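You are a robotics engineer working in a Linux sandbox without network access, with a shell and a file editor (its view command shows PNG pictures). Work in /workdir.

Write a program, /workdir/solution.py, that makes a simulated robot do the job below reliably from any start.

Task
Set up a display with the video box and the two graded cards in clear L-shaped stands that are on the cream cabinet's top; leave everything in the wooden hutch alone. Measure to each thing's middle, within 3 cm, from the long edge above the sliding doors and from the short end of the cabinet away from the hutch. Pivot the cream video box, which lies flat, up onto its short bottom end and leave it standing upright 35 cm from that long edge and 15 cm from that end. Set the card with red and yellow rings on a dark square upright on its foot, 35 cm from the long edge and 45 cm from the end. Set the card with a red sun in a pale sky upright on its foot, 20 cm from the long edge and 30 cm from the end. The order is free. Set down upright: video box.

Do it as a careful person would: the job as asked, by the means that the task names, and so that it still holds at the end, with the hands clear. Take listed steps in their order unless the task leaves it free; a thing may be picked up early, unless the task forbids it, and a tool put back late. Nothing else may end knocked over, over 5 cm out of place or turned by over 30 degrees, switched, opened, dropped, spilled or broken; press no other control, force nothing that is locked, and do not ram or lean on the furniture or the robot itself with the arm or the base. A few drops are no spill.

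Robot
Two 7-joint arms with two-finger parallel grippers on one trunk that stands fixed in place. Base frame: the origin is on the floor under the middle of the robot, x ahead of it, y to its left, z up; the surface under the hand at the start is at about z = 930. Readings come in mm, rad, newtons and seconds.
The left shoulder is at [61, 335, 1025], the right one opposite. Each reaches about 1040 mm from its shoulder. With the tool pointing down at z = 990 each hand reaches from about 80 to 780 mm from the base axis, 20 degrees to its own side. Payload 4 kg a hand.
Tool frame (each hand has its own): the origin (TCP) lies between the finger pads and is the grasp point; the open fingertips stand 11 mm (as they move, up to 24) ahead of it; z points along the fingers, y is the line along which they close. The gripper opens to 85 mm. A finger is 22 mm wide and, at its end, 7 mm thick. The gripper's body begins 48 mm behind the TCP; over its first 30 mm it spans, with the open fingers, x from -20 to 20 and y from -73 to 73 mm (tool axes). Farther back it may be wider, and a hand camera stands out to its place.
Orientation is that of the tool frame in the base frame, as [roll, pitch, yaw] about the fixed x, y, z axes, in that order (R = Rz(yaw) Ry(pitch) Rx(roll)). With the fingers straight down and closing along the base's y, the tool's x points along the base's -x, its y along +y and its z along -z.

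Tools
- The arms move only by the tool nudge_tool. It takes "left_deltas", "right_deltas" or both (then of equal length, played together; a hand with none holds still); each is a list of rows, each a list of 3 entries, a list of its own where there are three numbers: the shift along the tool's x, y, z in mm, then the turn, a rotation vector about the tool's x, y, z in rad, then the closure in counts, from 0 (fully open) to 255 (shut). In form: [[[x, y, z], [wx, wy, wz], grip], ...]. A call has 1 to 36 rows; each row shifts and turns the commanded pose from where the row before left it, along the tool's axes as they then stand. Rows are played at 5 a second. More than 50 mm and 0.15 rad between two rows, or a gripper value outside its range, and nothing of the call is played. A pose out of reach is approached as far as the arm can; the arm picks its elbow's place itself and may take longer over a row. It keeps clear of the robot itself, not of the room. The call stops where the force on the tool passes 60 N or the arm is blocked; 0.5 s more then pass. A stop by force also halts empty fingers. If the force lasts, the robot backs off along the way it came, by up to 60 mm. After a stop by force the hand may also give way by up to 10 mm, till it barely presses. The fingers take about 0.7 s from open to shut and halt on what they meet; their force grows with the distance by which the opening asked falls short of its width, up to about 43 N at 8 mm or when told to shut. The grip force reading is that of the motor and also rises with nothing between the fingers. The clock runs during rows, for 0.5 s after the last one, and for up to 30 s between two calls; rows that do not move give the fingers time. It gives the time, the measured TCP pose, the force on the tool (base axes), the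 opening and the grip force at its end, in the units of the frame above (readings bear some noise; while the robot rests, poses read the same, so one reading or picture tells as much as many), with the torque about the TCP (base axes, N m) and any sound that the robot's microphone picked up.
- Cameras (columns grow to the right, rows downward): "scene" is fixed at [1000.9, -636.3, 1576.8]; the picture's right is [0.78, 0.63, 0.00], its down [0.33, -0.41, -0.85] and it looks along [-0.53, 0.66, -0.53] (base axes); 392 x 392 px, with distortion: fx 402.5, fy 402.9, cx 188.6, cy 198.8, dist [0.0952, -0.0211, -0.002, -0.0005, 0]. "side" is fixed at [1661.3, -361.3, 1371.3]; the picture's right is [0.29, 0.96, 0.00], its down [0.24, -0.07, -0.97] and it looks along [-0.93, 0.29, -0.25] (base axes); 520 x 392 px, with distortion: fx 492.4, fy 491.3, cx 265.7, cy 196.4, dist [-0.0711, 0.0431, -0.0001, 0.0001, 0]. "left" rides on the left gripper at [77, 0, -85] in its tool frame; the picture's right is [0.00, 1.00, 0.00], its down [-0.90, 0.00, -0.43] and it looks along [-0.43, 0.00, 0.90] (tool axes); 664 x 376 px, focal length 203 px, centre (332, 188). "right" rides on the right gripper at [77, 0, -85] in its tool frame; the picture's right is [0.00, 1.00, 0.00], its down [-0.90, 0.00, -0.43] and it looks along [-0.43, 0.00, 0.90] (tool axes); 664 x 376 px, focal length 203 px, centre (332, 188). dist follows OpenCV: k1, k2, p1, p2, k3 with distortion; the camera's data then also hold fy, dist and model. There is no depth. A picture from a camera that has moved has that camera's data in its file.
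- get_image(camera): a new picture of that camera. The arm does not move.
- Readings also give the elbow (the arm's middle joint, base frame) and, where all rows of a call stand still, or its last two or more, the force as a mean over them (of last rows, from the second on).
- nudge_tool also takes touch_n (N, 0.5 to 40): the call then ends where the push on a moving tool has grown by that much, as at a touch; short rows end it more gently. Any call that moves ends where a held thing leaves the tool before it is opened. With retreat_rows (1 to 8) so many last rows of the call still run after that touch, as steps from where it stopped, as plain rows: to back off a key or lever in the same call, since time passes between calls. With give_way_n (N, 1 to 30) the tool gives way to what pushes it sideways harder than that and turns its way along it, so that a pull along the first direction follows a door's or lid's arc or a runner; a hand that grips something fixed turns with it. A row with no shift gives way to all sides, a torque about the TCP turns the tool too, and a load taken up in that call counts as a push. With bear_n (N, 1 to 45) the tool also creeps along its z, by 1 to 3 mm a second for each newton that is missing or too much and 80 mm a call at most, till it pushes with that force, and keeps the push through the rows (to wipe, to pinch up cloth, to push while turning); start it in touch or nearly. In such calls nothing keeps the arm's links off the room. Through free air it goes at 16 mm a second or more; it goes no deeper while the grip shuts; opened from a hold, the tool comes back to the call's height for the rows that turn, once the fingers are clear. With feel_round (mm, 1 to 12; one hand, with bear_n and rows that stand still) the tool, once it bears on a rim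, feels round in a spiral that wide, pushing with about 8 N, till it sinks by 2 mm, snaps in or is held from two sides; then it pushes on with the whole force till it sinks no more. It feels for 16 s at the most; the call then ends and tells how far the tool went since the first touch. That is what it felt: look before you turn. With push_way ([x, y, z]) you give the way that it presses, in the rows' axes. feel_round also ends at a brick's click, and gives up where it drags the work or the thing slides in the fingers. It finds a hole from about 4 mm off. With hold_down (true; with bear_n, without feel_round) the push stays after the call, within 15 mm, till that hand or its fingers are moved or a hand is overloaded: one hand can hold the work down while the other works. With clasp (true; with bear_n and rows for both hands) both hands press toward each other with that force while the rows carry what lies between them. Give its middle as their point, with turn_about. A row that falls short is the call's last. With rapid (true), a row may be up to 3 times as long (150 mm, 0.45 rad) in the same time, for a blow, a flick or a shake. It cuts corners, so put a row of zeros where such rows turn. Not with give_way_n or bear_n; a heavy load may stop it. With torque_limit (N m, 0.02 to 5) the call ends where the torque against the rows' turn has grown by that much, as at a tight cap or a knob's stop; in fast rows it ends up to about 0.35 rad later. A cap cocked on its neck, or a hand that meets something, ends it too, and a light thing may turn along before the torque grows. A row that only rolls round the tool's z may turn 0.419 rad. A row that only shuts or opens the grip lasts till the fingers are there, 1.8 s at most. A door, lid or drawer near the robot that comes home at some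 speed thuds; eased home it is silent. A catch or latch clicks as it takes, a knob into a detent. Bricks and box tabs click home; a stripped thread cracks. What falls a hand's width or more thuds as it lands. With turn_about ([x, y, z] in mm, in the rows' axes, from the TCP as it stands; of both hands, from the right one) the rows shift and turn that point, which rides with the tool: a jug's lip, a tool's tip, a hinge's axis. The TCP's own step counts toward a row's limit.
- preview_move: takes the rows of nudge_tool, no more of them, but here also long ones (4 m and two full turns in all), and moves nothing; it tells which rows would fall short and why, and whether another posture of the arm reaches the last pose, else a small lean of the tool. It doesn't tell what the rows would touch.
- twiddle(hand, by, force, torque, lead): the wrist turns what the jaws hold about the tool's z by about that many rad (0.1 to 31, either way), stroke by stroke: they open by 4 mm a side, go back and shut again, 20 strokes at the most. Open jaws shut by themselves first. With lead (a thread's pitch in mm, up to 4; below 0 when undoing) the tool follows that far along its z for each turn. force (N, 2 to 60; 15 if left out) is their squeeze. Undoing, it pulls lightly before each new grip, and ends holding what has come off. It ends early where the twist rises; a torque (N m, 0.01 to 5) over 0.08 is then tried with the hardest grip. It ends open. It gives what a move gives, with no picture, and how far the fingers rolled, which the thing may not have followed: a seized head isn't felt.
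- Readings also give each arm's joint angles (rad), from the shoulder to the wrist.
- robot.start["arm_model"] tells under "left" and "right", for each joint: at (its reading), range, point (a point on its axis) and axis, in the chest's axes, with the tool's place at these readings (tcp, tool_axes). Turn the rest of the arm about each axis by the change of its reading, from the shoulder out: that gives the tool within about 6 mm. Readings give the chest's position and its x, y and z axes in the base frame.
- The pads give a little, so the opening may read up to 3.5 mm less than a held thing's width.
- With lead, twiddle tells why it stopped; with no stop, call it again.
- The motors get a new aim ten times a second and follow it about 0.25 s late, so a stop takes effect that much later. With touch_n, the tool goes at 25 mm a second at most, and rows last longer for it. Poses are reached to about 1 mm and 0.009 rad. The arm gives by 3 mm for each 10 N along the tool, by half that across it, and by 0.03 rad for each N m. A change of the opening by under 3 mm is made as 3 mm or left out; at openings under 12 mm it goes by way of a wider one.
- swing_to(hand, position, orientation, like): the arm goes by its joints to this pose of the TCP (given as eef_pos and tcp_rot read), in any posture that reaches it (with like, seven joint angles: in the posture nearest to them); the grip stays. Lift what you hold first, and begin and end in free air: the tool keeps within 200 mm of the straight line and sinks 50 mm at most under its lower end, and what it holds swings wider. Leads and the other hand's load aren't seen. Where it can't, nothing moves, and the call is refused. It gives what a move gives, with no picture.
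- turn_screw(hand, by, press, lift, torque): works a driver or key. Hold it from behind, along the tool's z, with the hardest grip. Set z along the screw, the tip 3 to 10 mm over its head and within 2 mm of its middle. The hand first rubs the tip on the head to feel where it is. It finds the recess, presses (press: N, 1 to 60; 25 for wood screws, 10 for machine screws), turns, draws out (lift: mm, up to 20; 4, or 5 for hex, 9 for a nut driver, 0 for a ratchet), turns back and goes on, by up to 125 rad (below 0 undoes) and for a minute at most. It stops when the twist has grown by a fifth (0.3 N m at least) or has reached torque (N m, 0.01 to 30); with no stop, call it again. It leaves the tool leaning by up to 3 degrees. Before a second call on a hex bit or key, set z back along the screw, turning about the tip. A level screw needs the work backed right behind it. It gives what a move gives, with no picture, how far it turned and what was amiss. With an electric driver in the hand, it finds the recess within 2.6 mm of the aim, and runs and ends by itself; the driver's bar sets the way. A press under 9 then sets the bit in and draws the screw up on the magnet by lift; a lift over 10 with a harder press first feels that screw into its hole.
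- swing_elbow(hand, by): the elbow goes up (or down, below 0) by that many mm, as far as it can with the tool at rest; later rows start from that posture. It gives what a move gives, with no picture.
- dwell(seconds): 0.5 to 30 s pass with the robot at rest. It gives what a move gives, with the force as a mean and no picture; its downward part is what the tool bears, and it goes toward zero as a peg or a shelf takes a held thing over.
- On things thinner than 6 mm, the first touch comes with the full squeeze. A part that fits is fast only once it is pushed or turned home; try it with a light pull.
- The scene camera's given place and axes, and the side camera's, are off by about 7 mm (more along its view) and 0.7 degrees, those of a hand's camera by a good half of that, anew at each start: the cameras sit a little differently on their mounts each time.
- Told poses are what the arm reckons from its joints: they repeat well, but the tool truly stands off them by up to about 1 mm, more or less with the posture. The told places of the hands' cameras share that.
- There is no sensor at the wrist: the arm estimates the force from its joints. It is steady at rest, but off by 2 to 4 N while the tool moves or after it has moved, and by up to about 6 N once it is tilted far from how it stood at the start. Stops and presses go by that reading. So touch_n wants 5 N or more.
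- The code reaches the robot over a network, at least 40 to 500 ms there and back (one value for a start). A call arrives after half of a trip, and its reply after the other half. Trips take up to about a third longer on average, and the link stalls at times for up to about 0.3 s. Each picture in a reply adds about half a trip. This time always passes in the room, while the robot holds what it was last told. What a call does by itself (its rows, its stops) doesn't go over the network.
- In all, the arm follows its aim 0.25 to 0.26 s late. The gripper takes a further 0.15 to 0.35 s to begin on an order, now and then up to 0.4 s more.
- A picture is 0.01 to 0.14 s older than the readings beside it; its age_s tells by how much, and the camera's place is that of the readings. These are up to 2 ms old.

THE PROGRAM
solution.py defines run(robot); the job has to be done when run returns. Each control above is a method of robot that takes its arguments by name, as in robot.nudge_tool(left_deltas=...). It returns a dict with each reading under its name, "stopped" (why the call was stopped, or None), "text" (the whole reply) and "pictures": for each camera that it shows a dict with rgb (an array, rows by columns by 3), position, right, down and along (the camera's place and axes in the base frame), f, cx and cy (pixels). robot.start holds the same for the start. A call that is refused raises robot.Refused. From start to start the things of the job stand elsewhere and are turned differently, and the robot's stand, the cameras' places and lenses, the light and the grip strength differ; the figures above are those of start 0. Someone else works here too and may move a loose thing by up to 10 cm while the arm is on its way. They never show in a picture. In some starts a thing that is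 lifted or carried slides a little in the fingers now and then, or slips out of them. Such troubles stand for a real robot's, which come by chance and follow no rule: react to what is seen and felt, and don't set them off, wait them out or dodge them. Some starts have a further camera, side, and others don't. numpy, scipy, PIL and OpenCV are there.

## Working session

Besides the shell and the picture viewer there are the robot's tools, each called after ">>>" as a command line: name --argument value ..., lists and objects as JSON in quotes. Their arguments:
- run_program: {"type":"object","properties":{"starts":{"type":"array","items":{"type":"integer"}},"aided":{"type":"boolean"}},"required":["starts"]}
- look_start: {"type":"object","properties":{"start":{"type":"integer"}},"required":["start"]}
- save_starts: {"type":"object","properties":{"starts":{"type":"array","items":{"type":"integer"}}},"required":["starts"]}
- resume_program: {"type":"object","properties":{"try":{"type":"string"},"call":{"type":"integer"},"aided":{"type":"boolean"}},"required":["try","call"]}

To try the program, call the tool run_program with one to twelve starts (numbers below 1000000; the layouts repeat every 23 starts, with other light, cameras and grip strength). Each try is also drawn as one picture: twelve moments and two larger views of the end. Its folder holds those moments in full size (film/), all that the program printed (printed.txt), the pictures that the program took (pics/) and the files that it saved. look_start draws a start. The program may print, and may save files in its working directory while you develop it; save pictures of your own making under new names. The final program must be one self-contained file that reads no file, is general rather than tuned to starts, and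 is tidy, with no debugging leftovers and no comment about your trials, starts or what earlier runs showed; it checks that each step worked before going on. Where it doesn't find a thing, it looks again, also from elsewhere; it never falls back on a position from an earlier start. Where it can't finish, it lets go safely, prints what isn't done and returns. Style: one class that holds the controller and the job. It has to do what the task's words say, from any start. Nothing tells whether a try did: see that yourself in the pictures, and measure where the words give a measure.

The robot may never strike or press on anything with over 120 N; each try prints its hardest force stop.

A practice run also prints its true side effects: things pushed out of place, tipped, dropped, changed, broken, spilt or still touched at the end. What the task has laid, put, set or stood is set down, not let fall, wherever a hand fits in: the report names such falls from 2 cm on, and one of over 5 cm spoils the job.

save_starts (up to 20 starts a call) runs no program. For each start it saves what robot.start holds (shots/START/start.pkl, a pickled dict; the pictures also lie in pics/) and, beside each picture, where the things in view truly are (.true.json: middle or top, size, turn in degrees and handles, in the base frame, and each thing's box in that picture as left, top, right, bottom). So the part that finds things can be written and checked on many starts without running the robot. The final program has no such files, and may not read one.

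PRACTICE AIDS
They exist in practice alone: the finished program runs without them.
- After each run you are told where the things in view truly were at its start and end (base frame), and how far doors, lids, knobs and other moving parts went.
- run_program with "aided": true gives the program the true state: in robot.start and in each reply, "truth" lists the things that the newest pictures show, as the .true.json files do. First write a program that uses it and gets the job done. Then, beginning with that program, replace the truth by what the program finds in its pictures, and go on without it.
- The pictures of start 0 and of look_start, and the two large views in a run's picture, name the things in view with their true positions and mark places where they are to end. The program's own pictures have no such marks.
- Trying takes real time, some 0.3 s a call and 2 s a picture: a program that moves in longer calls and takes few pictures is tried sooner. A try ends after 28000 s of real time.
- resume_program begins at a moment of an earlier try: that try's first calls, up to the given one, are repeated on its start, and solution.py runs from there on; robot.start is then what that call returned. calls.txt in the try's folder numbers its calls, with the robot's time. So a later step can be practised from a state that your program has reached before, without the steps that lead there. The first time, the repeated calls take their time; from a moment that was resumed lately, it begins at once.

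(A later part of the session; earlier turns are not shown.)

```bash
cd /workdir; cat > tab.py <<'E'
import pickle,json,glob
for s in range(40):
    d=pickle.load(open(f'shots/{s}/start.pkl','rb'))
    seen={}
    for c in d['pictures']:
        t=json.load(open(f'shots/{s}/pics/000_{c}.true.json'))
        for th in t['things']:
            seen[(th['name'],tuple(th.get('centre',th.get('top'))))]=th
    print('--',s,list(d['pictures']),d['left_eef_pos'],d['right_eef_pos'],d['chest position'],d['pictures']['scene']['position'], d['left_tcp_rot'],d['right_tcp_rot'])
    for k,th in seen.items():
        if th['name'] in('paperback book','compact disc case'): continue
        print('    ',th['name'],k[1],th['size'],th['yaw'],th.get('tilt'))
E
python3 tab.py
```

```text
-- 0 ['scene', 'right', 'left', 'side'] [440.6, 130.1, 1131.2] [335.6, -170.1, 1216.3] [0.1, -0.0, 1024.9] [1000.9 -636.3 1576.8] [3.141, 0.0, 3.14] [3.141, 0.0, 3.142]
     video box (360.0, -170.0, 943.0) [105.0, 26.0, 190.0] -90.0 90
     cream cabinet top (575.0, -70.0, 930.0) [500.0, 500.0] -90.0 None
     graded trading card (339.0, 73.0, 999.0) [80.0, 70.0, 137.0] 85.0 0
     graded trading card (739.0, -44.0, 999.0) [80.0, 70.0, 137.0] 163.0 0
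     trinket box (800.0, 313.0, 960.0) [45.0, 60.0, 61.0] 0.0 0
-- 1 ['scene', 'right', 'left', 'side'] [351.1, 135.5, 1179.7] [356.8, -118.7, 1207.8] [0.1, -0.0, 1025.0] [ 984.9  614.1 1557.9] [-3.14, 0.002, 3.142] [-3.14, 0.0, 3.141]
     video box (410.0, -120.0, 943.0) [105.0, 26.0, 190.0] -90.0 90
     cream cabinet top (625.0, -20.0, 930.0) [500.0, 500.0] -90.0 None
     graded trading card (405.0, 167.0, 999.0) [80.0, 70.0, 137.0] 5.0 0
     graded trading card (712.0, 26.0, 999.0) [80.0, 70.0, 137.0] -124.0 0
-- 2 ['scene', 'right', 'left', 'side'] [360.9, 103.9, 1164.2] [322.7, -193.7, 1195.6] [-0.1, -0.1, 1024.8] [ 944.5 -684.3 1575.4] [-3.142, 0.002, 3.138] [-3.142, 0.0, 3.142]
     video box (360.0, -170.0, 943.0) [105.0, 26.0, 190.0] -90.0 90
     cream cabinet top (575.0, -70.0, 930.0) [500.0, 500.0] -90.0 None
     graded trading card (343.0, 141.0, 999.0) [80.0, 70.0, 137.0] -90.0 0
     graded trading card (771.0, -39.0, 999.0) [80.0, 70.0, 137.0] 144.0 0
-- 3 ['scene', 'right', 'left', 'side'] [403.2, 220.8, 1164.9] [445.9, -112.6, 1130.8] [-0.1, 0.0, 1024.7] [1095.5 -267.3 1682.1] [3.142, 0.0, 3.14] [3.141, 0.0, 3.14]
     video box (360.0, -120.0, 943.0) [105.0, 26.0, 190.0] -90.0 90
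     cream cabinet top (575.0, -20.0, 930.0) [500.0, 500.0] -90.0 None
     graded trading card (382.0, 129.0, 999.0) [80.0, 70.0, 137.0] 157.0 0
     graded trading card (769.0, 225.0, 999.0) [80.0, 70.0, 137.0] -47.0 0
-- 4 ['scene', 'right', 'left', 'side'] [345.1, 149.9, 1212.3] [399.7, -227.1, 1169.3] [0.0, 0.1, 1024.8] [1113.7    9.4 1735.5] [3.142, -0.002, -3.14] [3.14, 0.0, 3.141]
     video box (360.0, -170.0, 943.0) [105.0, 26.0, 190.0] -90.0 90
     cream cabinet top (575.0, -70.0, 930.0) [500.0, 500.0] -90.0 None
     graded trading card (435.0, 112.0, 999.0) [80.0, 70.0, 137.0] 114.0 0
     graded trading card (812.0, 68.0, 999.0) [80.0, 70.0, 137.0] 170.0 0
-- 5 ['scene', 'right', 'left', 'side'] [362.0, 104.6, 1152.3] [427.1, -169.9, 1131.3] [-0.0, -0.1, 1024.8] [1063.4   23.6 1822.8] [-3.141, 0.0, -3.14] [-3.141, 0.0, 3.14]
     video box (410.0, -170.0, 943.0) [105.0, 26.0, 190.0] -90.0 90
     cream cabinet top (625.0, -70.0, 930.0) [500.0, 500.0] -90.0 None
     graded trading card (486.0, 95.0, 999.0) [80.0, 70.0, 137.0] -90.0 0
     graded trading card (828.0, -27.0, 999.0) [80.0, 70.0, 137.0] 13.0 0
-- 6 ['scene', 'right', 'left', 'side'] [384.8, 251.5, 1130.8] [362.0, -102.6, 1165.5] [-0.2, 0.1, 1024.8] [ 526.5 -493.  1819.5] [3.142, 0.0, 3.142] [-3.141, 0.0, -3.141]
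     video box (460.0, -70.0, 943.0) [105.0, 26.0, 190.0] -90.0 90
     cream cabinet top (675.0, 30.0, 930.0) [500.0, 500.0] -90.0 None
     graded trading card (619.0, 212.0, 999.0) [80.0, 70.0, 137.0] -87.0 0
     graded trading card (856.0, 265.0, 999.0) [80.0, 70.0, 137.0] -72.0 0
-- 7 ['scene', 'right', 'left', 'side'] [447.9, 104.1, 1131.1] [387.2, -248.6, 1131.0] [0.1, -0.0, 1024.9] [1300.7 -326.8 2010.3] [3.141, 0.0, 3.141] [-3.141, 0.002, -3.142]
     video box (360.0, -170.0, 943.0) [105.0, 26.0, 190.0] -90.0 90
     cream cabinet top (575.0, -70.0, 930.0) [500.0, 500.0] -90.0 None
     graded trading card (608.0, 4.0, 999.0) [80.0, 70.0, 137.0] -97.0 0
     graded trading card (745.0, -6.0, 999.0) [80.0, 70.0, 137.0] 106.0 0
     trinket box (800.0, 136.0, 960.0) [45.0, 60.0, 61.0] 0.0 0
-- 8 ['scene', 'right', 'left', 'side'] [407.9, 212.1, 1131.2] [351.5, -133.6, 1200.9] [0.0, -0.2, 1024.7] [1242.4  244.4 2094.3] [-3.141, 0.0, -3.141] [-3.142, 0.0, 3.142]
     video box (410.0, -120.0, 943.0) [105.0, 26.0, 190.0] -90.0 90
     cream cabinet top (625.0, -20.0, 930.0) [500.0, 500.0] -90.0 None
     graded trading card (601.0, 141.0, 999.0) [80.0, 70.0, 137.0] -162.0 0
     graded trading card (845.0, -11.0, 999.0) [80.0, 70.0, 137.0] 31.0 0
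-- 9 ['scene', 'right', 'left', 'side'] [426.7, 171.3, 1131.1] [422.8, -180.8, 1130.8] [0.2, 0.0, 1024.8] [1287.   197.5 1613.9] [3.142, 0.0, 3.141] [-3.14, 0.0, -3.14]
     video box (460.0, -120.0, 943.0) [105.0, 26.0, 190.0] -90.0 90
     cream cabinet top (675.0, -20.0, 930.0) [500.0, 500.0] -90.0 None
     graded trading card (705.0, 69.0, 999.0) [80.0, 70.0, 137.0] 133.0 0
     graded trading card (825.0, -14.0, 999.0) [80.0, 70.0, 137.0] 135.0 0
-- 10 ['scene', 'right', 'left', 'side'] [422.6, 181.5, 1131.1] [362.0, -100.8, 1194.4] [-0.1, 0.0, 1024.6] [ 851.4  428.1 1818.3] [3.141, 0.0, 3.14] [-3.142, -0.002, -3.141]
     video box (410.0, -120.0, 943.0) [105.0, 26.0, 190.0] -90.0 90
     cream cabinet top (625.0, -20.0, 930.0) [500.0, 500.0] -90.0 None
     graded trading card (627.0, 210.0, 999.0) [80.0, 70.0, 137.0] 153.0 0
     graded trading card (766.0, 32.0, 999.0) [80.0, 70.0, 137.0] -84.0 0
     trinket box (780.0, 280.0, 960.0) [45.0, 60.0, 61.0] 0.0 0
-- 11 ['scene', 'right', 'left', 'side'] [349.2, 139.9, 1172.6] [421.4, -183.9, 1131.1] [0.1, 0.1, 1024.8] [1112.2  329.4 1600.7] [-3.14, 0.0, 3.142] [3.142, 0.0, -3.141]
     video box (360.0, -170.0, 943.0) [105.0, 26.0, 190.0] -90.0 90
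     cream cabinet top (575.0, -70.0, 930.0) [500.0, 500.0] -90.0 None
     graded trading card (360.0, 176.0, 999.0) [80.0, 70.0, 137.0] 79.0 0
     graded trading card (616.0, -6.0, 999.0) [80.0, 70.0, 137.0] 78.0 0
-- 12 ['scene', 'right', 'left', 'side'] [401.7, 223.9, 1171.2] [440.4, -131.5, 1131.6] [0.0, 0.1, 1024.7] [ 693.7 -550.5 1804.7] [-3.142, 0.0, -3.142] [3.141, 0.003, -3.14]
     video box (360.0, -120.0, 943.0) [105.0, 26.0, 190.0] -90.0 90
     cream cabinet top (575.0, -20.0, 930.0) [500.0, 500.0] -90.0 None
     graded trading card (520.0, 190.0, 999.0) [80.0, 70.0, 137.0] 7.0 0
     graded trading card (713.0, 5.0, 999.0) [80.0, 70.0, 137.0] -20.0 0
-- 13 ['scene', 'right', 'left', 'side'] [432.6, 154.8, 1131.2] [341.8, -157.2, 1213.5] [-0.1, 0.1, 1025.0] [ 944.  -633.9 1619.9] [-3.141, 0.0, -3.141] [3.141, 0.0, 3.142]
     video box (410.0, -120.0, 943.0) [105.0, 26.0, 190.0] -90.0 90
     cream cabinet top (625.0, -20.0, 930.0) [500.0, 500.0] -90.0 None
     graded trading card (446.0, 42.0, 999.0) [80.0, 70.0, 137.0] 179.0 0
     graded trading card (821.0, 0.0, 999.0) [80.0, 70.0, 137.0] 174.0 0
     trinket box (747.0, 280.0, 960.0) [45.0, 60.0, 61.0] 0.0 0
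-- 14 ['scene', 'right', 'left', 'side'] [421.7, 184.2, 1131.3] [425.7, -174.4, 1131.0] [0.1, 0.0, 1024.9] [1123.2  389.3 1601. ] [-3.142, 0.0, 3.141] [-3.141, 0.0, 3.141]
     video box (410.0, -170.0, 943.0) [105.0, 26.0, 190.0] -90.0 90
     cream cabinet top (625.0, -70.0, 930.0) [500.0, 500.0] -90.0 None
     graded trading card (457.0, 87.0, 999.0) [80.0, 70.0, 137.0] 179.0 0
     graded trading card (795.0, -2.0, 999.0) [80.0, 70.0, 137.0] 72.0 0
-- 15 ['scene', 'right', 'left', 'side'] [341.2, 159.3, 1178.9] [364.3, -92.4, 1203.8] [-0.1, -0.0, 1025.0] [ 981.3  410.4 1819.9] [3.141, 0.0, 3.141] [-3.14, -0.002, 3.141]
     video box (460.0, -70.0, 943.0) [105.0, 26.0, 190.0] -90.0 90
     cream cabinet top (675.0, 30.0, 930.0) [500.0, 500.0] -90.0 None
     graded trading card (603.0, 185.0, 999.0) [80.0, 70.0, 137.0] 39.0 0
     graded trading card (918.0, 270.0, 999.0) [80.0, 70.0, 137.0] 1.0 0
-- 16 ['scene', 'right', 'left', 'side'] [357.2, 117.2, 1153.8] [394.9, -235.1, 1161.1] [-0.2, 0.1, 1024.9] [ 906.4 -458.4 1825.7] [3.142, -0.002, 3.14] [-3.141, 0.0, -3.141]
     video box (410.0, -170.0, 943.0) [105.0, 26.0, 190.0] -90.0 90
     cream cabinet top (625.0, -70.0, 930.0) [500.0, 500.0] -90.0 None
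     graded trading card (555.0, 13.0, 999.0) [80.0, 70.0, 137.0] 108.0 0
     graded trading card (821.0, -81.0, 999.0) [80.0, 70.0, 137.0] 102.0 0
-- 17 ['scene', 'right', 'left', 'side'] [432.4, 156.8, 1130.7] [353.6, -128.3, 1172.9] [0.1, 0.2, 1024.9] [1042.3  486.3 1591.5] [-3.142, 0.0, -3.142] [-3.141, 0.0, -3.141]
     video box (360.0, -120.0, 943.0) [105.0, 26.0, 190.0] -90.0 90
     cream cabinet top (575.0, -20.0, 930.0) [500.0, 500.0] -90.0 None
     graded trading card (417.0, 178.0, 999.0) [80.0, 70.0, 137.0] 26.0 0
     graded trading card (786.0, 82.0, 999.0) [80.0, 70.0, 137.0] -168.0 0
-- 18 ['scene', 'right', 'left', 'side'] [435.4, 148.4, 1131.0] [324.7, -190.3, 1198.9] [-0.0, -0.2, 1024.7] [1238.3 -303.9 1580.2] [-3.142, 0.0, 3.142] [-3.14, 0.0, -3.142]
     video box (410.0, -170.0, 943.0) [105.0, 26.0, 190.0] -90.0 90
     cream cabinet top (625.0, -70.0, 930.0) [500.0, 500.0] -90.0 None
     graded trading card (522.0, 172.0, 999.0) [80.0, 70.0, 137.0] 12.0 0
     graded trading card (834.0, -23.0, 999.0) [80.0, 70.0, 137.0] 129.0 0
-- 19 ['scene', 'right', 'left', 'side'] [345.8, 147.2, 1178.8] [346.3, -148.2, 1208.2] [0.0, -0.1, 1024.8] [ 818.7 -542.3 1758.1] [-3.141, 0.0, 3.141] [3.14, 0.0, -3.14]
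     video box (360.0, -120.0, 943.0) [105.0, 26.0, 190.0] -90.0 90
     cream cabinet top (575.0, -20.0, 930.0) [500.0, 500.0] -90.0 None
     graded trading card (535.0, 110.0, 999.0) [80.0, 70.0, 137.0] -10.0 0
     graded trading card (598.0, -25.0, 999.0) [80.0, 70.0, 137.0] -72.0 0
-- 20 ['scene', 'right', 'left', 'side'] [358.3, 114.1, 1187.3] [334.3, -173.1, 1208.3] [-0.0, 0.0, 1024.8] [ 779.3 -555.7 1767. ] [-3.141, 0.0, -3.141] [-3.141, 0.0, 3.142]
     video box (360.0, -120.0, 943.0) [105.0, 26.0, 190.0] -90.0 90
     cream cabinet top (575.0, -20.0, 930.0) [500.0, 500.0] -90.0 None
     graded trading card (544.0, 120.0, 999.0) [80.0, 70.0, 137.0] 145.0 0
     graded trading card (704.0, 11.0, 999.0) [80.0, 70.0, 137.0] -159.0 0
-- 21 ['scene', 'right', 'left', 'side'] [349.7, 139.4, 1215.9] [340.3, -160.6, 1205.1] [0.1, 0.1, 1024.8] [ 872.8 -498.5 1760.3] [-3.142, 0.0, 3.141] [3.142, 0.0, -3.142]
     video box (360.0, -120.0, 943.0) [105.0, 26.0, 190.0] -90.0 90
     cream cabinet top (575.0, -20.0, 930.0) [500.0, 500.0] -90.0 None
     graded trading card (521.0, 91.0, 999.0) [80.0, 70.0, 137.0] 33.0 0
     graded trading card (721.0, 9.0, 999.0) [80.0, 70.0, 137.0] -63.0 0
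-- 22 ['scene', 'right', 'left', 'side'] [360.9, 106.9, 1175.4] [327.8, -184.7, 1182.1] [0.0, -0.1, 1024.7] [ 953.6 -548.  1703.4] [-3.142, 0.0, -3.141] [-3.141, 0.0, -3.141]
     video box (360.0, -170.0, 943.0) [105.0, 26.0, 190.0] -90.0 90
     cream cabinet top (575.0, -70.0, 930.0) [500.0, 500.0] -90.0 None
     graded trading card (415.0, 75.0, 999.0) [80.0, 70.0, 137.0] -44.0 0
     graded trading card (621.0, -39.0, 999.0) [80.0, 70.0, 137.0] 49.0 0
-- 23 ['scene', 'right', 'left', 'side'] [428.5, 165.7, 1130.9] [416.8, -194.9, 1159.2] [0.0, 0.0, 1024.7] [1263.   -10.  1536.5] [-3.142, 0.0, 3.142] [3.141, 0.004, 3.14]
     video box (360.0, -170.0, 943.0) [105.0, 26.0, 190.0] -90.0 90
     cream cabinet top (575.0, -70.0, 930.0) [500.0, 500.0] -90.0 None
     graded trading card (339.0, 73.0, 999.0) [80.0, 70.0, 137.0] 85.0 0
     graded trading card (739.0, -44.0, 999.0) [80.0, 70.0, 137.0] 163.0 0
     trinket box (800.0, 313.0, 960.0) [45.0, 60.0, 61.0] 0.0 0
-- 24 ['scene', 'right', 'left', 'side'] [430.3, 162.6, 1130.8] [353.1, -130.6, 1178.7] [-0.1, 0.0, 1024.8] [ 937.3 -429.6 1797.6] [-3.142, 0.0, -3.141] [-3.141, 0.0, -3.141]
     video box (410.0, -120.0, 943.0) [105.0, 26.0, 190.0] -90.0 90
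     cream cabinet top (625.0, -20.0, 930.0) [500.0, 500.0] -90.0 None
     graded trading card (405.0, 167.0, 999.0) [80.0, 70.0, 137.0] 5.0 0
     graded trading card (712.0, 26.0, 999.0) [80.0, 70.0, 137.0] -124.0 0
-- 25 ['scene', 'right', 'left', 'side'] [356.0, 121.5, 1206.3] [391.9, -240.7, 1183.1] [0.1, 0.0, 1024.8] [1034.6  144.1 1780.7] [-3.141, 0.0, -3.142] [3.14, 0.003, 3.142]
     video box (360.0, -170.0, 943.0) [105.0, 26.0, 190.0] -90.0 90
     cream cabinet top (575.0, -70.0, 930.0) [500.0, 500.0] -90.0 None
     graded trading card (343.0, 141.0, 999.0) [80.0, 70.0, 137.0] -90.0 0
     graded trading card (771.0, -39.0, 999.0) [80.0, 70.0, 137.0] 144.0 0
-- 26 ['scene', 'right', 'left', 'side'] [399.1, 228.5, 1131.3] [363.8, -96.9, 1171.4] [0.2, -0.0, 1024.9] [1211.4 -232.4 1544.2] [-3.14, 0.002, 3.142] [-3.14, 0.002, -3.14]
     video box (360.0, -120.0, 943.0) [105.0, 26.0, 190.0] -90.0 90
     cream cabinet top (575.0, -20.0, 930.0) [500.0, 500.0] -90.0 None
     graded trading card (382.0, 129.0, 999.0) [80.0, 70.0, 137.0] 157.0 0
     graded trading card (769.0, 225.0, 999.0) [80.0, 70.0, 137.0] -47.0 0
-- 27 ['scene', 'right', 'left', 'side'] [435.3, 148.2, 1130.7] [322.9, -193.6, 1211.8] [-0.0, 0.0, 1025.0] [1024.  -404.  1735.2] [3.141, 0.0, -3.142] [3.141, 0.002, 3.142]
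     video box (360.0, -170.0, 943.0) [105.0, 26.0, 190.0] -90.0 90
     cream cabinet top (575.0, -70.0, 930.0) [500.0, 500.0] -90.0 None
     graded trading card (435.0, 112.0, 999.0) [80.0, 70.0, 137.0] 114.0 0
     graded trading card (812.0, 68.0, 999.0) [80.0, 70.0, 137.0] 170.0 0
     trinket box (800.0, 301.0, 960.0) [45.0, 60.0, 61.0] 0.0 0
-- 28 ['scene', 'right', 'left', 'side'] [436.6, 144.6, 1130.7] [349.8, -138.3, 1215.4] [0.1, -0.0, 1024.9] [ 958.5 -597.1 1697.1] [-3.142, 0.0, 3.142] [3.141, 0.0, -3.142]
     video box (410.0, -170.0, 943.0) [105.0, 26.0, 190.0] -90.0 90
     cream cabinet top (625.0, -70.0, 930.0) [500.0, 500.0] -90.0 None
     graded trading card (486.0, 95.0, 999.0) [80.0, 70.0, 137.0] -90.0 0
     graded trading card (828.0, -27.0, 999.0) [80.0, 70.0, 137.0] 13.0 0
-- 29 ['scene', 'right', 'left', 'side'] [387.5, 248.8, 1169.8] [371.2, -61.2, 1130.9] [0.0, 0.3, 1024.8] [ 768.9 -472.4 1808. ] [-3.141, 0.003, -3.138] [3.141, 0.0, -3.142]
     video box (460.0, -70.0, 943.0) [105.0, 26.0, 190.0] -90.0 90
     cream cabinet top (675.0, 30.0, 930.0) [500.0, 500.0] -90.0 None
     graded trading card (619.0, 212.0, 999.0) [80.0, 70.0, 137.0] -87.0 0
     graded trading card (856.0, 265.0, 999.0) [80.0, 70.0, 137.0] -72.0 0
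-- 30 ['scene', 'right', 'left', 'side'] [363.9, 95.1, 1161.8] [420.0, -187.0, 1159.3] [-0.0, -0.1, 1024.7] [ 997.6 -111.4 1839.1] [3.141, 0.0, 3.141] [3.139, 0.002, -3.142]
     video box (360.0, -170.0, 943.0) [105.0, 26.0, 190.0] -90.0 90
     cream cabinet top (575.0, -70.0, 930.0) [500.0, 500.0] -90.0 None
     graded trading card (608.0, 4.0, 999.0) [80.0, 70.0, 137.0] -97.0 0
     graded trading card (745.0, -6.0, 999.0) [80.0, 70.0, 137.0] 106.0 0
-- 31 ['scene', 'right', 'left', 'side'] [421.9, 183.3, 1130.9] [351.4, -135.5, 1163.1] [-0.1, -0.1, 1024.9] [1018.7  546.1 1603.2] [3.142, 0.0, 3.142] [-3.141, 0.002, 3.141]
     video box (410.0, -120.0, 943.0) [105.0, 26.0, 190.0] -90.0 90
     cream cabinet top (625.0, -20.0, 930.0) [500.0, 500.0] -90.0 None
     graded trading card (601.0, 141.0, 999.0) [80.0, 70.0, 137.0] -162.0 0
     graded trading card (845.0, -11.0, 999.0) [80.0, 70.0, 137.0] 31.0 0
-- 32 ['scene', 'right', 'left', 'side'] [357.8, 116.8, 1181.6] [350.5, -134.9, 1199.8] [-0.1, 0.2, 1024.6] [1125.5 -649.8 2038.7] [3.14, 0.0, -3.14] [3.141, -0.001, 3.141]
     video box (460.0, -120.0, 943.0) [105.0, 26.0, 190.0] -90.0 90
     cream cabinet top (675.0, -20.0, 930.0) [500.0, 500.0] -90.0 None
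     graded trading card (705.0, 69.0, 999.0) [80.0, 70.0, 137.0] 133.0 0
     graded trading card (825.0, -14.0, 999.0) [80.0, 70.0, 137.0] 135.0 0
-- 33 ['scene', 'right', 'left', 'side'] [339.9, 161.0, 1209.0] [344.6, -150.2, 1192.8] [-0.1, 0.0, 1024.7] [ 669.9 -725.5 1622.6] [3.142, 0.0, -3.142] [-3.141, 0.002, -3.138]
     video box (410.0, -120.0, 943.0) [105.0, 26.0, 190.0] -90.0 90
     cream cabinet top (625.0, -20.0, 930.0) [500.0, 500.0] -90.0 None
     graded trading card (627.0, 210.0, 999.0) [80.0, 70.0, 137.0] 153.0 0
     graded trading card (766.0, 32.0, 999.0) [80.0, 70.0, 137.0] -84.0 0
-- 34 ['scene', 'right', 'left', 'side'] [354.0, 127.2, 1192.7] [336.1, -168.8, 1196.9] [0.1, -0.0, 1024.9] [1062.7 -389.1 1682.8] [3.142, 0.0, 3.141] [3.14, 0.0, 3.142]
     video box (360.0, -170.0, 943.0) [105.0, 26.0, 190.0] -90.0 90
     cream cabinet top (575.0, -70.0, 930.0) [500.0, 500.0] -90.0 None
     graded trading card (360.0, 176.0, 999.0) [80.0, 70.0, 137.0] 79.0 0
     graded trading card (616.0, -6.0, 999.0) [80.0, 70.0, 137.0] 78.0 0
-- 35 ['scene', 'right', 'left', 'side'] [351.6, 135.4, 1184.4] [358.4, -114.2, 1201.3] [-0.1, 0.0, 1024.7] [1073.5 -463.7 1614.8] [-3.14, 0.002, -3.14] [3.142, 0.0, -3.142]
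     video box (360.0, -120.0, 943.0) [105.0, 26.0, 190.0] -90.0 90
     cream cabinet top (575.0, -20.0, 930.0) [500.0, 500.0] -90.0 None
     graded trading card (520.0, 190.0, 999.0) [80.0, 70.0, 137.0] 7.0 0
     graded trading card (713.0, 5.0, 999.0) [80.0, 70.0, 137.0] -20.0 0
-- 36 ['scene', 'right', 'left', 'side'] [413.8, 201.4, 1131.3] [430.0, -162.6, 1131.1] [-0.1, 0.0, 1024.7] [1537.   34. 1831.] [3.142, 0.002, 3.142] [-3.142, 0.0, 3.141]
     video box (410.0, -120.0, 943.0) [105.0, 26.0, 190.0] -90.0 90
     cream cabinet top (625.0, -20.0, 930.0) [500.0, 500.0] -90.0 None
     graded trading card (446.0, 42.0, 999.0) [80.0, 70.0, 137.0] 179.0 0
     graded trading card (821.0, 0.0, 999.0) [80.0, 70.0, 137.0] 174.0 0
     trinket box (747.0, 280.0, 960.0) [45.0, 60.0, 61.0] 0.0 0
-- 37 ['scene', 'right', 'left', 'side'] [343.7, 154.0, 1213.2] [319.4, -199.2, 1218.9] [0.0, 0.0, 1024.9] [ 801.2  388.4 1833.8] [-3.141, 0.0, 3.142] [-3.141, 0.0, -3.141]
     video box (410.0, -170.0, 943.0) [105.0, 26.0, 190.0] -90.0 90
     cream cabinet top (625.0, -70.0, 930.0) [500.0, 500.0] -90.0 None
     graded trading card (457.0, 87.0, 999.0) [80.0, 70.0, 137.0] 179.0 0
     graded trading card (795.0, -2.0, 999.0) [80.0, 70.0, 137.0] 72.0 0
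-- 38 ['scene', 'right', 'left', 'side'] [337.4, 166.4, 1218.5] [364.9, -90.7, 1211.1] [0.1, 0.2, 1024.7] [ 961.5  659.1 1637.2] [-3.141, 0.0, -3.14] [3.141, 0.002, -3.14]
     video box (460.0, -70.0, 943.0) [105.0, 26.0, 190.0] -90.0 90
     cream cabinet top (675.0, 30.0, 930.0) [500.0, 500.0] -90.0 None
     graded trading card (603.0, 185.0, 999.0) [80.0, 70.0, 137.0] 39.0 0
     graded trading card (918.0, 270.0, 999.0) [80.0, 70.0, 137.0] 1.0 0
-- 39 ['scene', 'right', 'left', 'side'] [356.8, 119.5, 1179.3] [385.3, -250.8, 1131.2] [0.1, -0.0, 1024.8] [1143.2  -32.3 1760.4] [3.142, 0.0, 3.142] [3.141, 0.002, 3.141]
     video box (410.0, -170.0, 943.0) [105.0, 26.0, 190.0] -90.0 90
     cream cabinet top (625.0, -70.0, 930.0) [500.0, 500.0] -90.0 None
     graded trading card (555.0, 13.0, 999.0) [80.0, 70.0, 137.0] 108.0 0
     graded trading card (821.0, -81.0, 999.0) [80.0, 70.0, 137.0] 102.0 0
```

```bash
cd /workdir; cat > mont.py <<'E'
import pickle,sys,cv2,numpy as np
def mont(ims,cols,labels=None):
    h=max(i.shape[0] for i in ims); w=max(i.shape[1] for i in ims)
    rows=(len(ims)+cols-1)//cols
    M=np.zeros((rows*h,cols*w,3),np.uint8)
    for k,i in enumerate(ims):
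        r,c=divmod(k,cols); M[r*h:r*h+i.shape[0],c*w:c*w+i.shape[1]]=i
        if labels: cv2.putText(M,str(labels[k]),(c*w+4,r*h+18),0,0.6,(255,255,0),2)
    return M
if __name__=='__main__':
    cam=sys.argv[1]; ss=range(int(sys.argv[2]),int(sys.argv[3])); cols=int(sys.argv[4])
    ims=[pickle.load(open(f'shots/{s}/start.pkl','rb'))['pictures'][cam]['rgb'] for s in ss]
    cv2.imwrite(f'/workdir/pics/m_{cam}.png',mont(ims,cols,list(ss))[...,::-1])
E
python3 mont.py scene 0 12 4; python3 mont.py right 0 9 3;python3 mont.py left 0 9 3; python3 mont.py side 0 9 3
```

```text
(no output)
```

View /workdir/pics/m_scene.png

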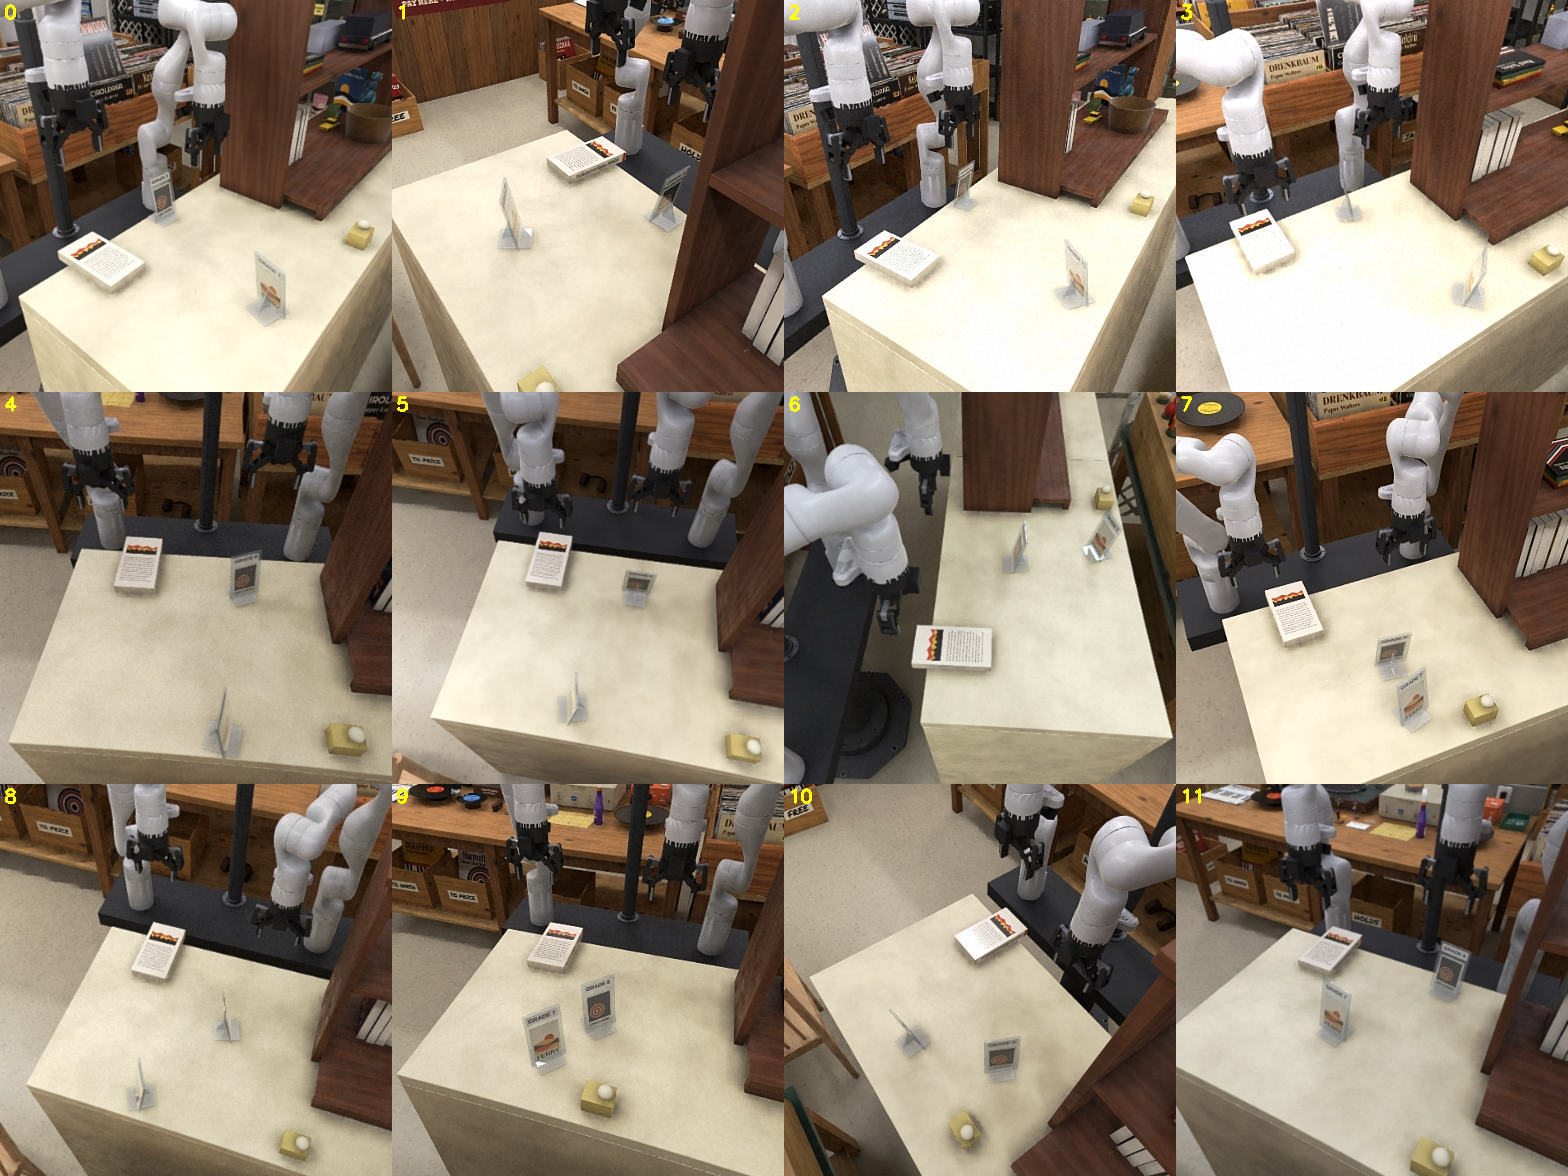

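View /workdir/pics/m_right.png

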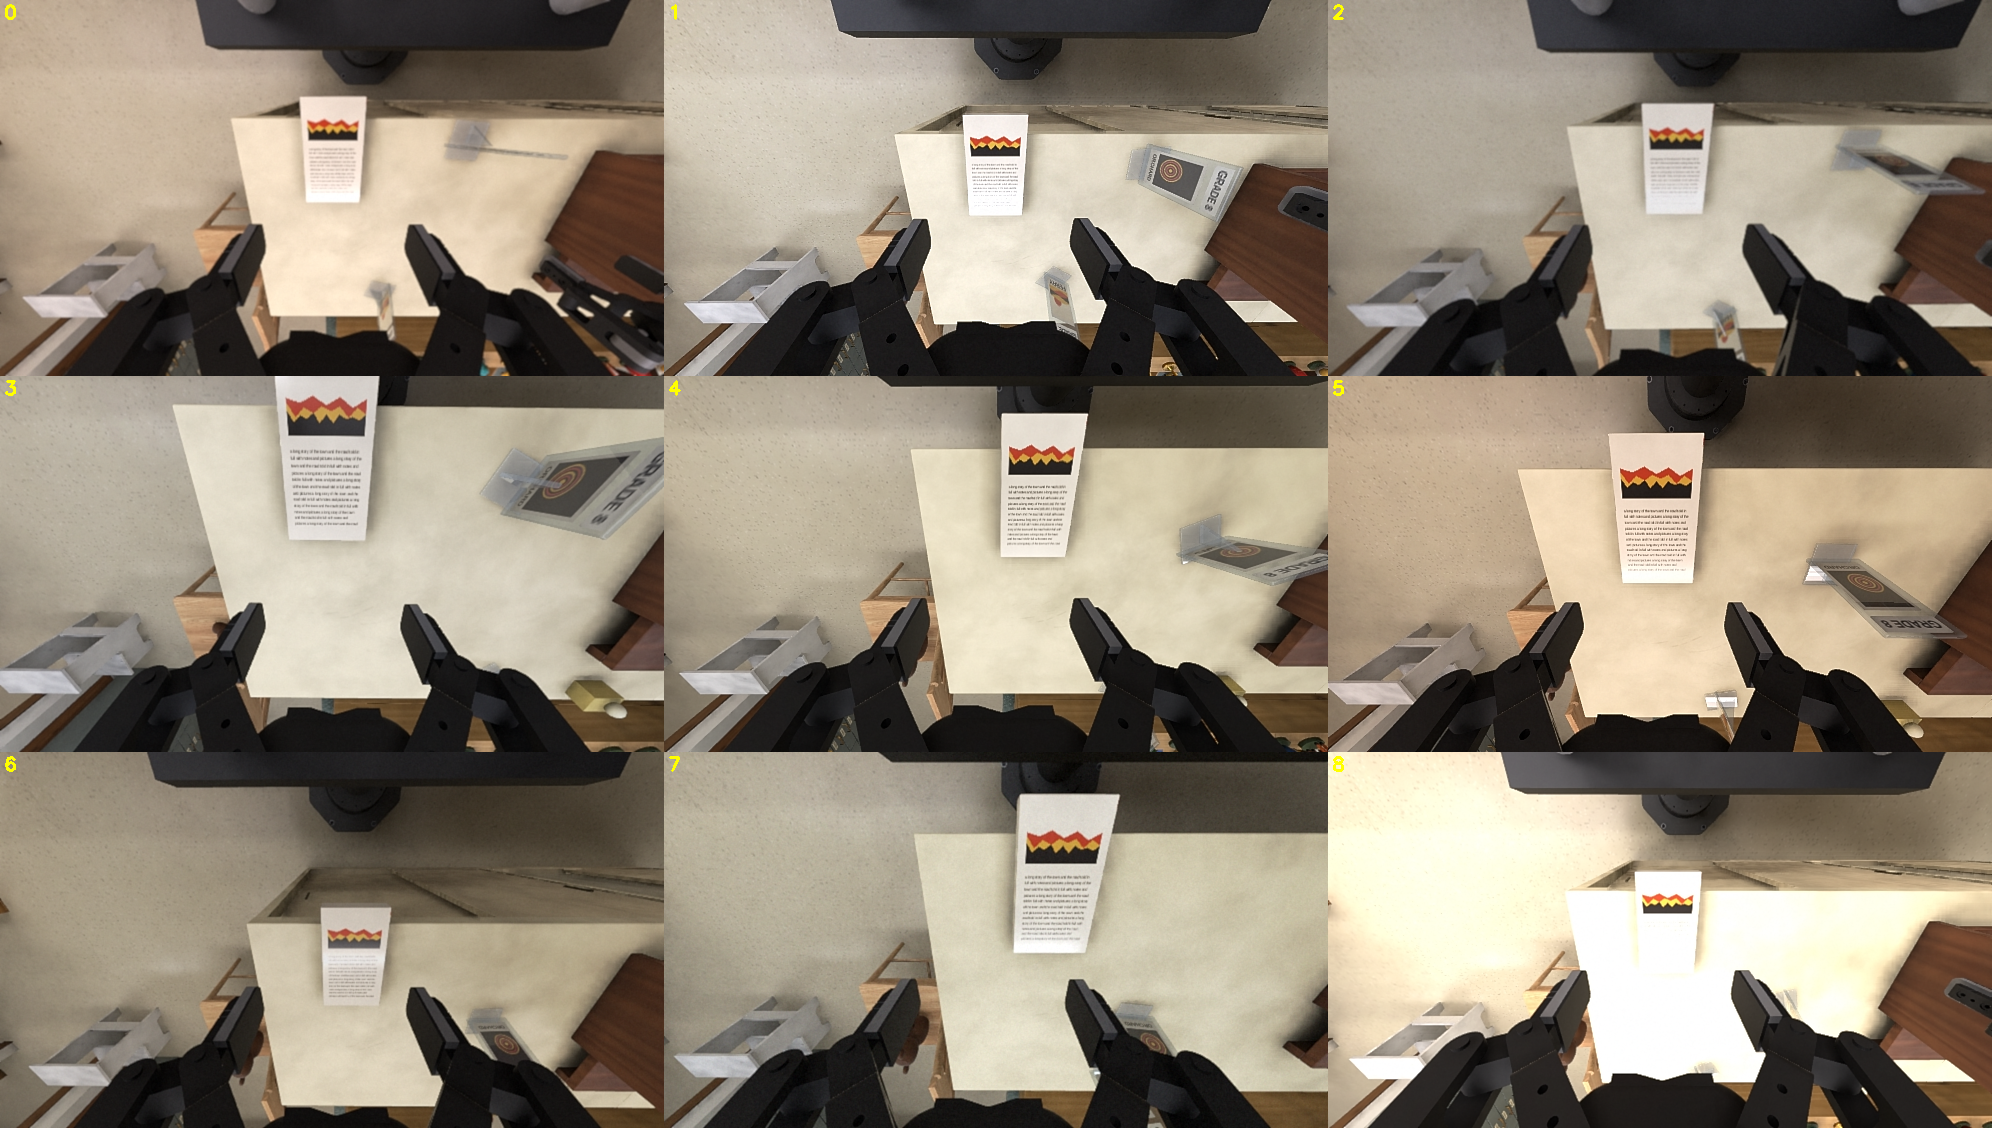

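View /workdir/pics/m_side.png

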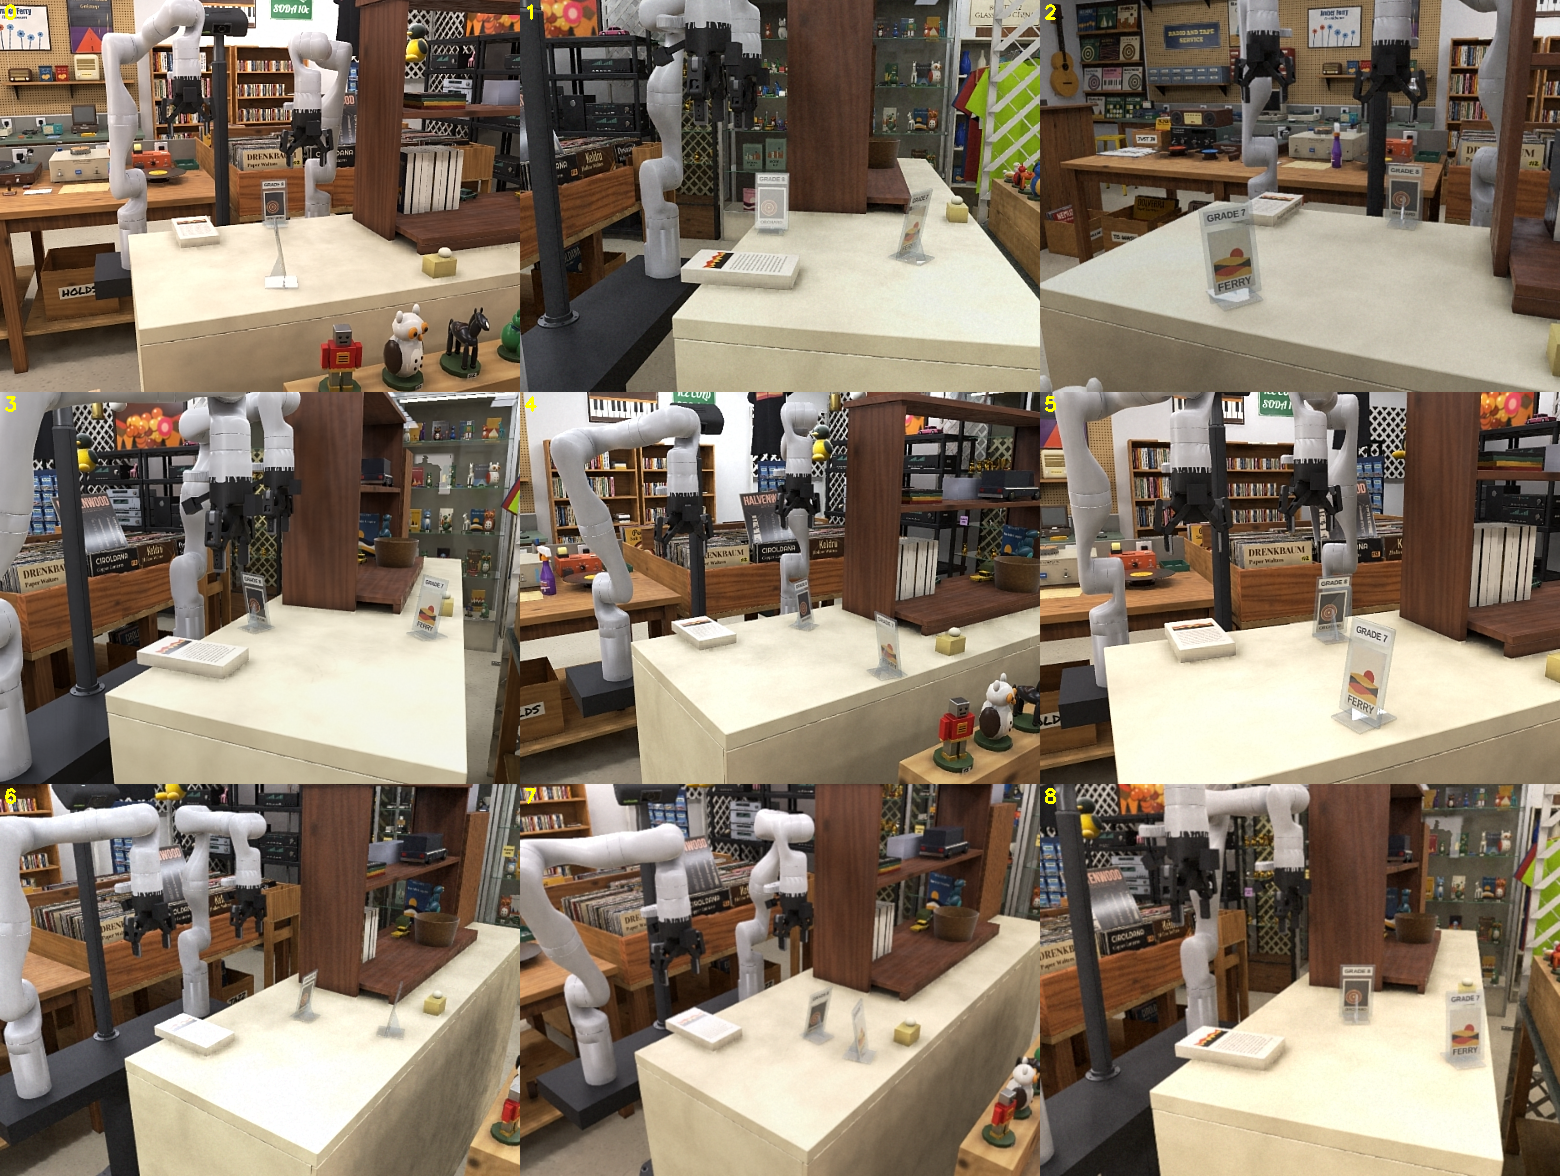

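```bash
cd /workdir; cat > solution.py <<'E'
import numpy as np, pickle
from scipy.spatial.transform import Rotation as Rot
def run(robot):
    log=[]
    def show(r,tag):
        print('==',tag,list(r.get('pictures',{})), r.get('stopped')); print(r['text'][:1500]); log.append((tag,r))
    print([k for k in dir(robot) if not k.startswith('_')])
    r=robot.nudge_tool(right_deltas=[[[0,0,-10],[0,0,0],0]]); show(r,'nudge'); print(r.keys())
    r=robot.get_image(camera='right'); show(r,'img'); print(r.keys())
    r=robot.preview_move(right_deltas=[[[-100,0,0],[0,0,0],0],[[-600,0,0],[0,0,0],0]]); show(r,'prev'); print({k:v for k,v in r.items() if k!='pictures'})
    def R(z,x):
        z=np.array(z,float);z/=np.linalg.norm(z);x=np.array(x,float);x-=z*(x@z);x/=np.linalg.norm(x)
        return Rot.from_matrix(np.c_[x,np.cross(z,x),z]).as_euler('xyz').tolist()
    for p,z,x in [([560,-150,1200],[0,0,-1],[-1,0,0]),([680,-150,1130],[0.5,0.5,-1],[-1,0,0]),([700,-140,1080],[0.3,1,-0.5],[0,0,1]),([640,-80,1080],[1,0.3,-0.5],[0,0,1])]:
        try:
            r=robot.swing_to(hand='right',position=p,orientation=R(z,x)); show(r,'swing')
            r=robot.get_image(camera='right'); show(r,'img')
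        except robot.Refused as e: print('refused',e)
    pickle.dump(log,open('log.pkl','wb'))
E
```

```text
(no output)
```

>>> run_program --starts '[0]' --aided true

```text
start 0: the program ran to its end; ended at 17 s after 11 calls; force stops 0; side effects: none; picture: runs/003_start0/film.png
truly, at the start (base frame, mm): video box middle [360.0, -170.0, 943.0], turned -90.0 degrees; cream cabinet top top [575.0, -70.0, 930.0], turned -90.0 degrees; graded trading card middle [339.0, 73.0, 999.0], turned 85.0 degrees; graded trading card middle [739.0, -44.0, 999.0], turned 163.0 degrees; paperback book middle [438.0, 423.0, 1064.0], turned 0.0 degrees; paperback book middle [443.0, 446.0, 1064.0], turned 0.0 degrees; paperback book middle [442.0, 469.0, 1064.0], turned 0.0 degrees; paperback book middle [436.0, 493.0, 1064.0], turned 0.0 degrees; paperback book middle [439.0, 518.0, 1064.0], turned 0.0 degrees; compact disc case middle [460.0, 500.0, 1280.0], turned -91.0 degrees; compact disc case middle [460.0, 500.0, 1291.0], turned -87.0 degrees; compact disc case middle [460.0, 500.0, 1301.0], turned -92.0 degrees; compact disc case middle [460.0, 500.0, 1311.0], turned -93.0 degrees; paperback book middle [437.0, 541.0, 1064.0], turned 0.0 degrees; paperback book middle [440.0, 566.0, 1064.0], turned 0.0 degrees; trinket box middle [800.0, 313.0, 960.0], turned 0.0 degrees
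truly, at the end (base frame, mm): video box middle [360.0, -170.0, 943.0], turned -90.0 degrees; cream cabinet top top [575.0, -70.0, 930.0], turned -90.0 degrees; graded trading card middle [339.0, 73.0, 999.0], turned 85.0 degrees; graded trading card middle [739.0, -44.0, 999.0], turned 163.0 degrees; paperback book middle [438.0, 423.0, 1064.0], turned 0.0 degrees; paperback book middle [443.0, 446.0, 1064.0], turned 0.0 degrees; paperback book middle [442.0, 469.0, 1064.0], turned 0.0 degrees; paperback book middle [436.0, 493.0, 1064.0], turned 0.0 degrees; paperback book middle [439.0, 518.0, 1064.0], turned 0.0 degrees; compact disc case middle [460.0, 500.0, 1280.0], turned -91.0 degrees; compact disc case middle [460.0, 500.0, 1291.0], turned -87.0 degrees; compact disc case middle [460.0, 500.0, 1301.0], turned -92.0 degrees; compact disc case middle [460.0, 500.0, 1311.0], turned -93.0 degrees; paperback book middle [437.0, 541.0, 1064.0], turned 0.0 degrees; paperback book middle [440.0, 566.0, 1064.0], turned 0.0 degrees; trinket box middle [800.0, 313.0, 960.0], turned 0.0 degrees
0.1
right_joint angles: [0.347, 0.648, 0.017, 0.433, -0.012, 2.063, 2.803]
right_elbow: [300.0, -248.9, 1360.0]
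chest position: [0.1, -0.0, 1024.9]
chest axes: [[1.0, 0.0, 0.0], [0.0, 1.0, 0.0], [0.0, 0.0, 1.0]]
== img ['right'] None
taken
== swing [] None
clock: 8.1
left_eef_pos: [440.6, 130.1, 1131.2]
left_tcp_rot: [3.141, 0.0, 3.14]
left_contact_force: [1.1, -0.4, 0.0]
left_torque: [0.09, 0.13, 0.0]
left_grip_width: 85.3
left_finger_force: 0.1
left_joint angles: [0.127, 0.323, -0.529, 1.243, 0.162, 1.618, 2.515]
left_elbow: [190.0, 320.1, 1425.1]
right_eef_pos: [680.1, -149.9, 1129.9]
right_tcp_rot: [2.642, 0.377, 2.941]
right_contact_force: [-0.9, 1.2, -0.8]
right_torque: [0.12, -0.43, -0.35]
right_grip_width: 85.3
right_finger_force: 0.2
right_joint angles: [-0.387, 0.614, -0.986, 1.169, 0.309, 1.009, 2.602]
right_elbow: [277.9, -428.0, 1372.0]
chest position: [0.1, -0.0, 1024.9]
chest axes: [[1.0, 0.0, 0.0], [0.0, 1.0, 0.0], [0.0, 0.0, 1.0]]
== img ['right'] None
taken
== swing [] None
clock: 11.7
left_eef_pos: [440.6, 130.0, 1131.3]
left_tcp_rot: [3.141, 0.002, 3.14]
left_contact_force: [1.1, -0.5, 0.3]
left_torque: [-0.01, 0.09, 0.02]
left_grip_width: 85.3
left_finger_force: 0.0
left_joint angles: [0.127, 0.323, -0.529, 1.243, 0.162, 1.618, 2.515]
left_elbow: [190.0, 320.1, 1425.1]
right_eef_pos: [700.0, -139.7, 1080.1]
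right_tcp_rot: [3.136, -1.122, 1.283]
right_contact_force: [0.4, 4.5, -1.9]
right_torque: [-0.1, -0.16, -0.24]
right_grip_width: 85.3
right_finger_force: 0.0
right_joint angles: [-0.508, 0.85, -0.766, 1.25, -0.654, 0.953, 1.646]
right_elbow: [329.9, -488.1, 1305.8]
chest position: [0.1, -0.0, 1024.9]
chest axes: [[1.0, 0.0, 0.0], [0.0, 1.0, 0.0], [0.0, 0.0, 1.0]]
== img ['right'] None
taken
== swing [] None
clock: 17.4
left_eef_pos: [440.6, 130.0, 1131.3]
left_tcp_rot: [3.141, 0.0, 3.14]
left_contact_force: [0.0, 0.0, 0.1]
left_torque: [-0.07, -0.05, -0.02]
left_grip_width: 85.3
left_finger_force: 0.0
left_joint angles: [0.127, 0.323, -0.531, 1.243, 0.162, 1.618, 2.515]
left_elbow: [190.0, 320.1, 1425.1]
right_eef_pos: [639.8, -80.5, 1080.0]
right_tcp_rot: [3.14, -1.122, 0.295]
right_contact_force: [-1.5, 3.1, -0.3]
right_torque: [-0.29, -0.02, -0.66]
right_grip_width: 85.3
right_finger_force: 0.0
right_joint angles: [-0.288, 0.546, -1.105, 1.991, -0.995, -0.721, 1.161]
right_elbow: [262.0, -399.1, 1387.0]
chest position: [0.1, -0.0, 1024.9]
chest axes: [[1.0, 0.0, 0.0], [0.0, 1.0, 0.0], [0.0, 0.0, 1.0]]
== img ['right'] None
taken
```

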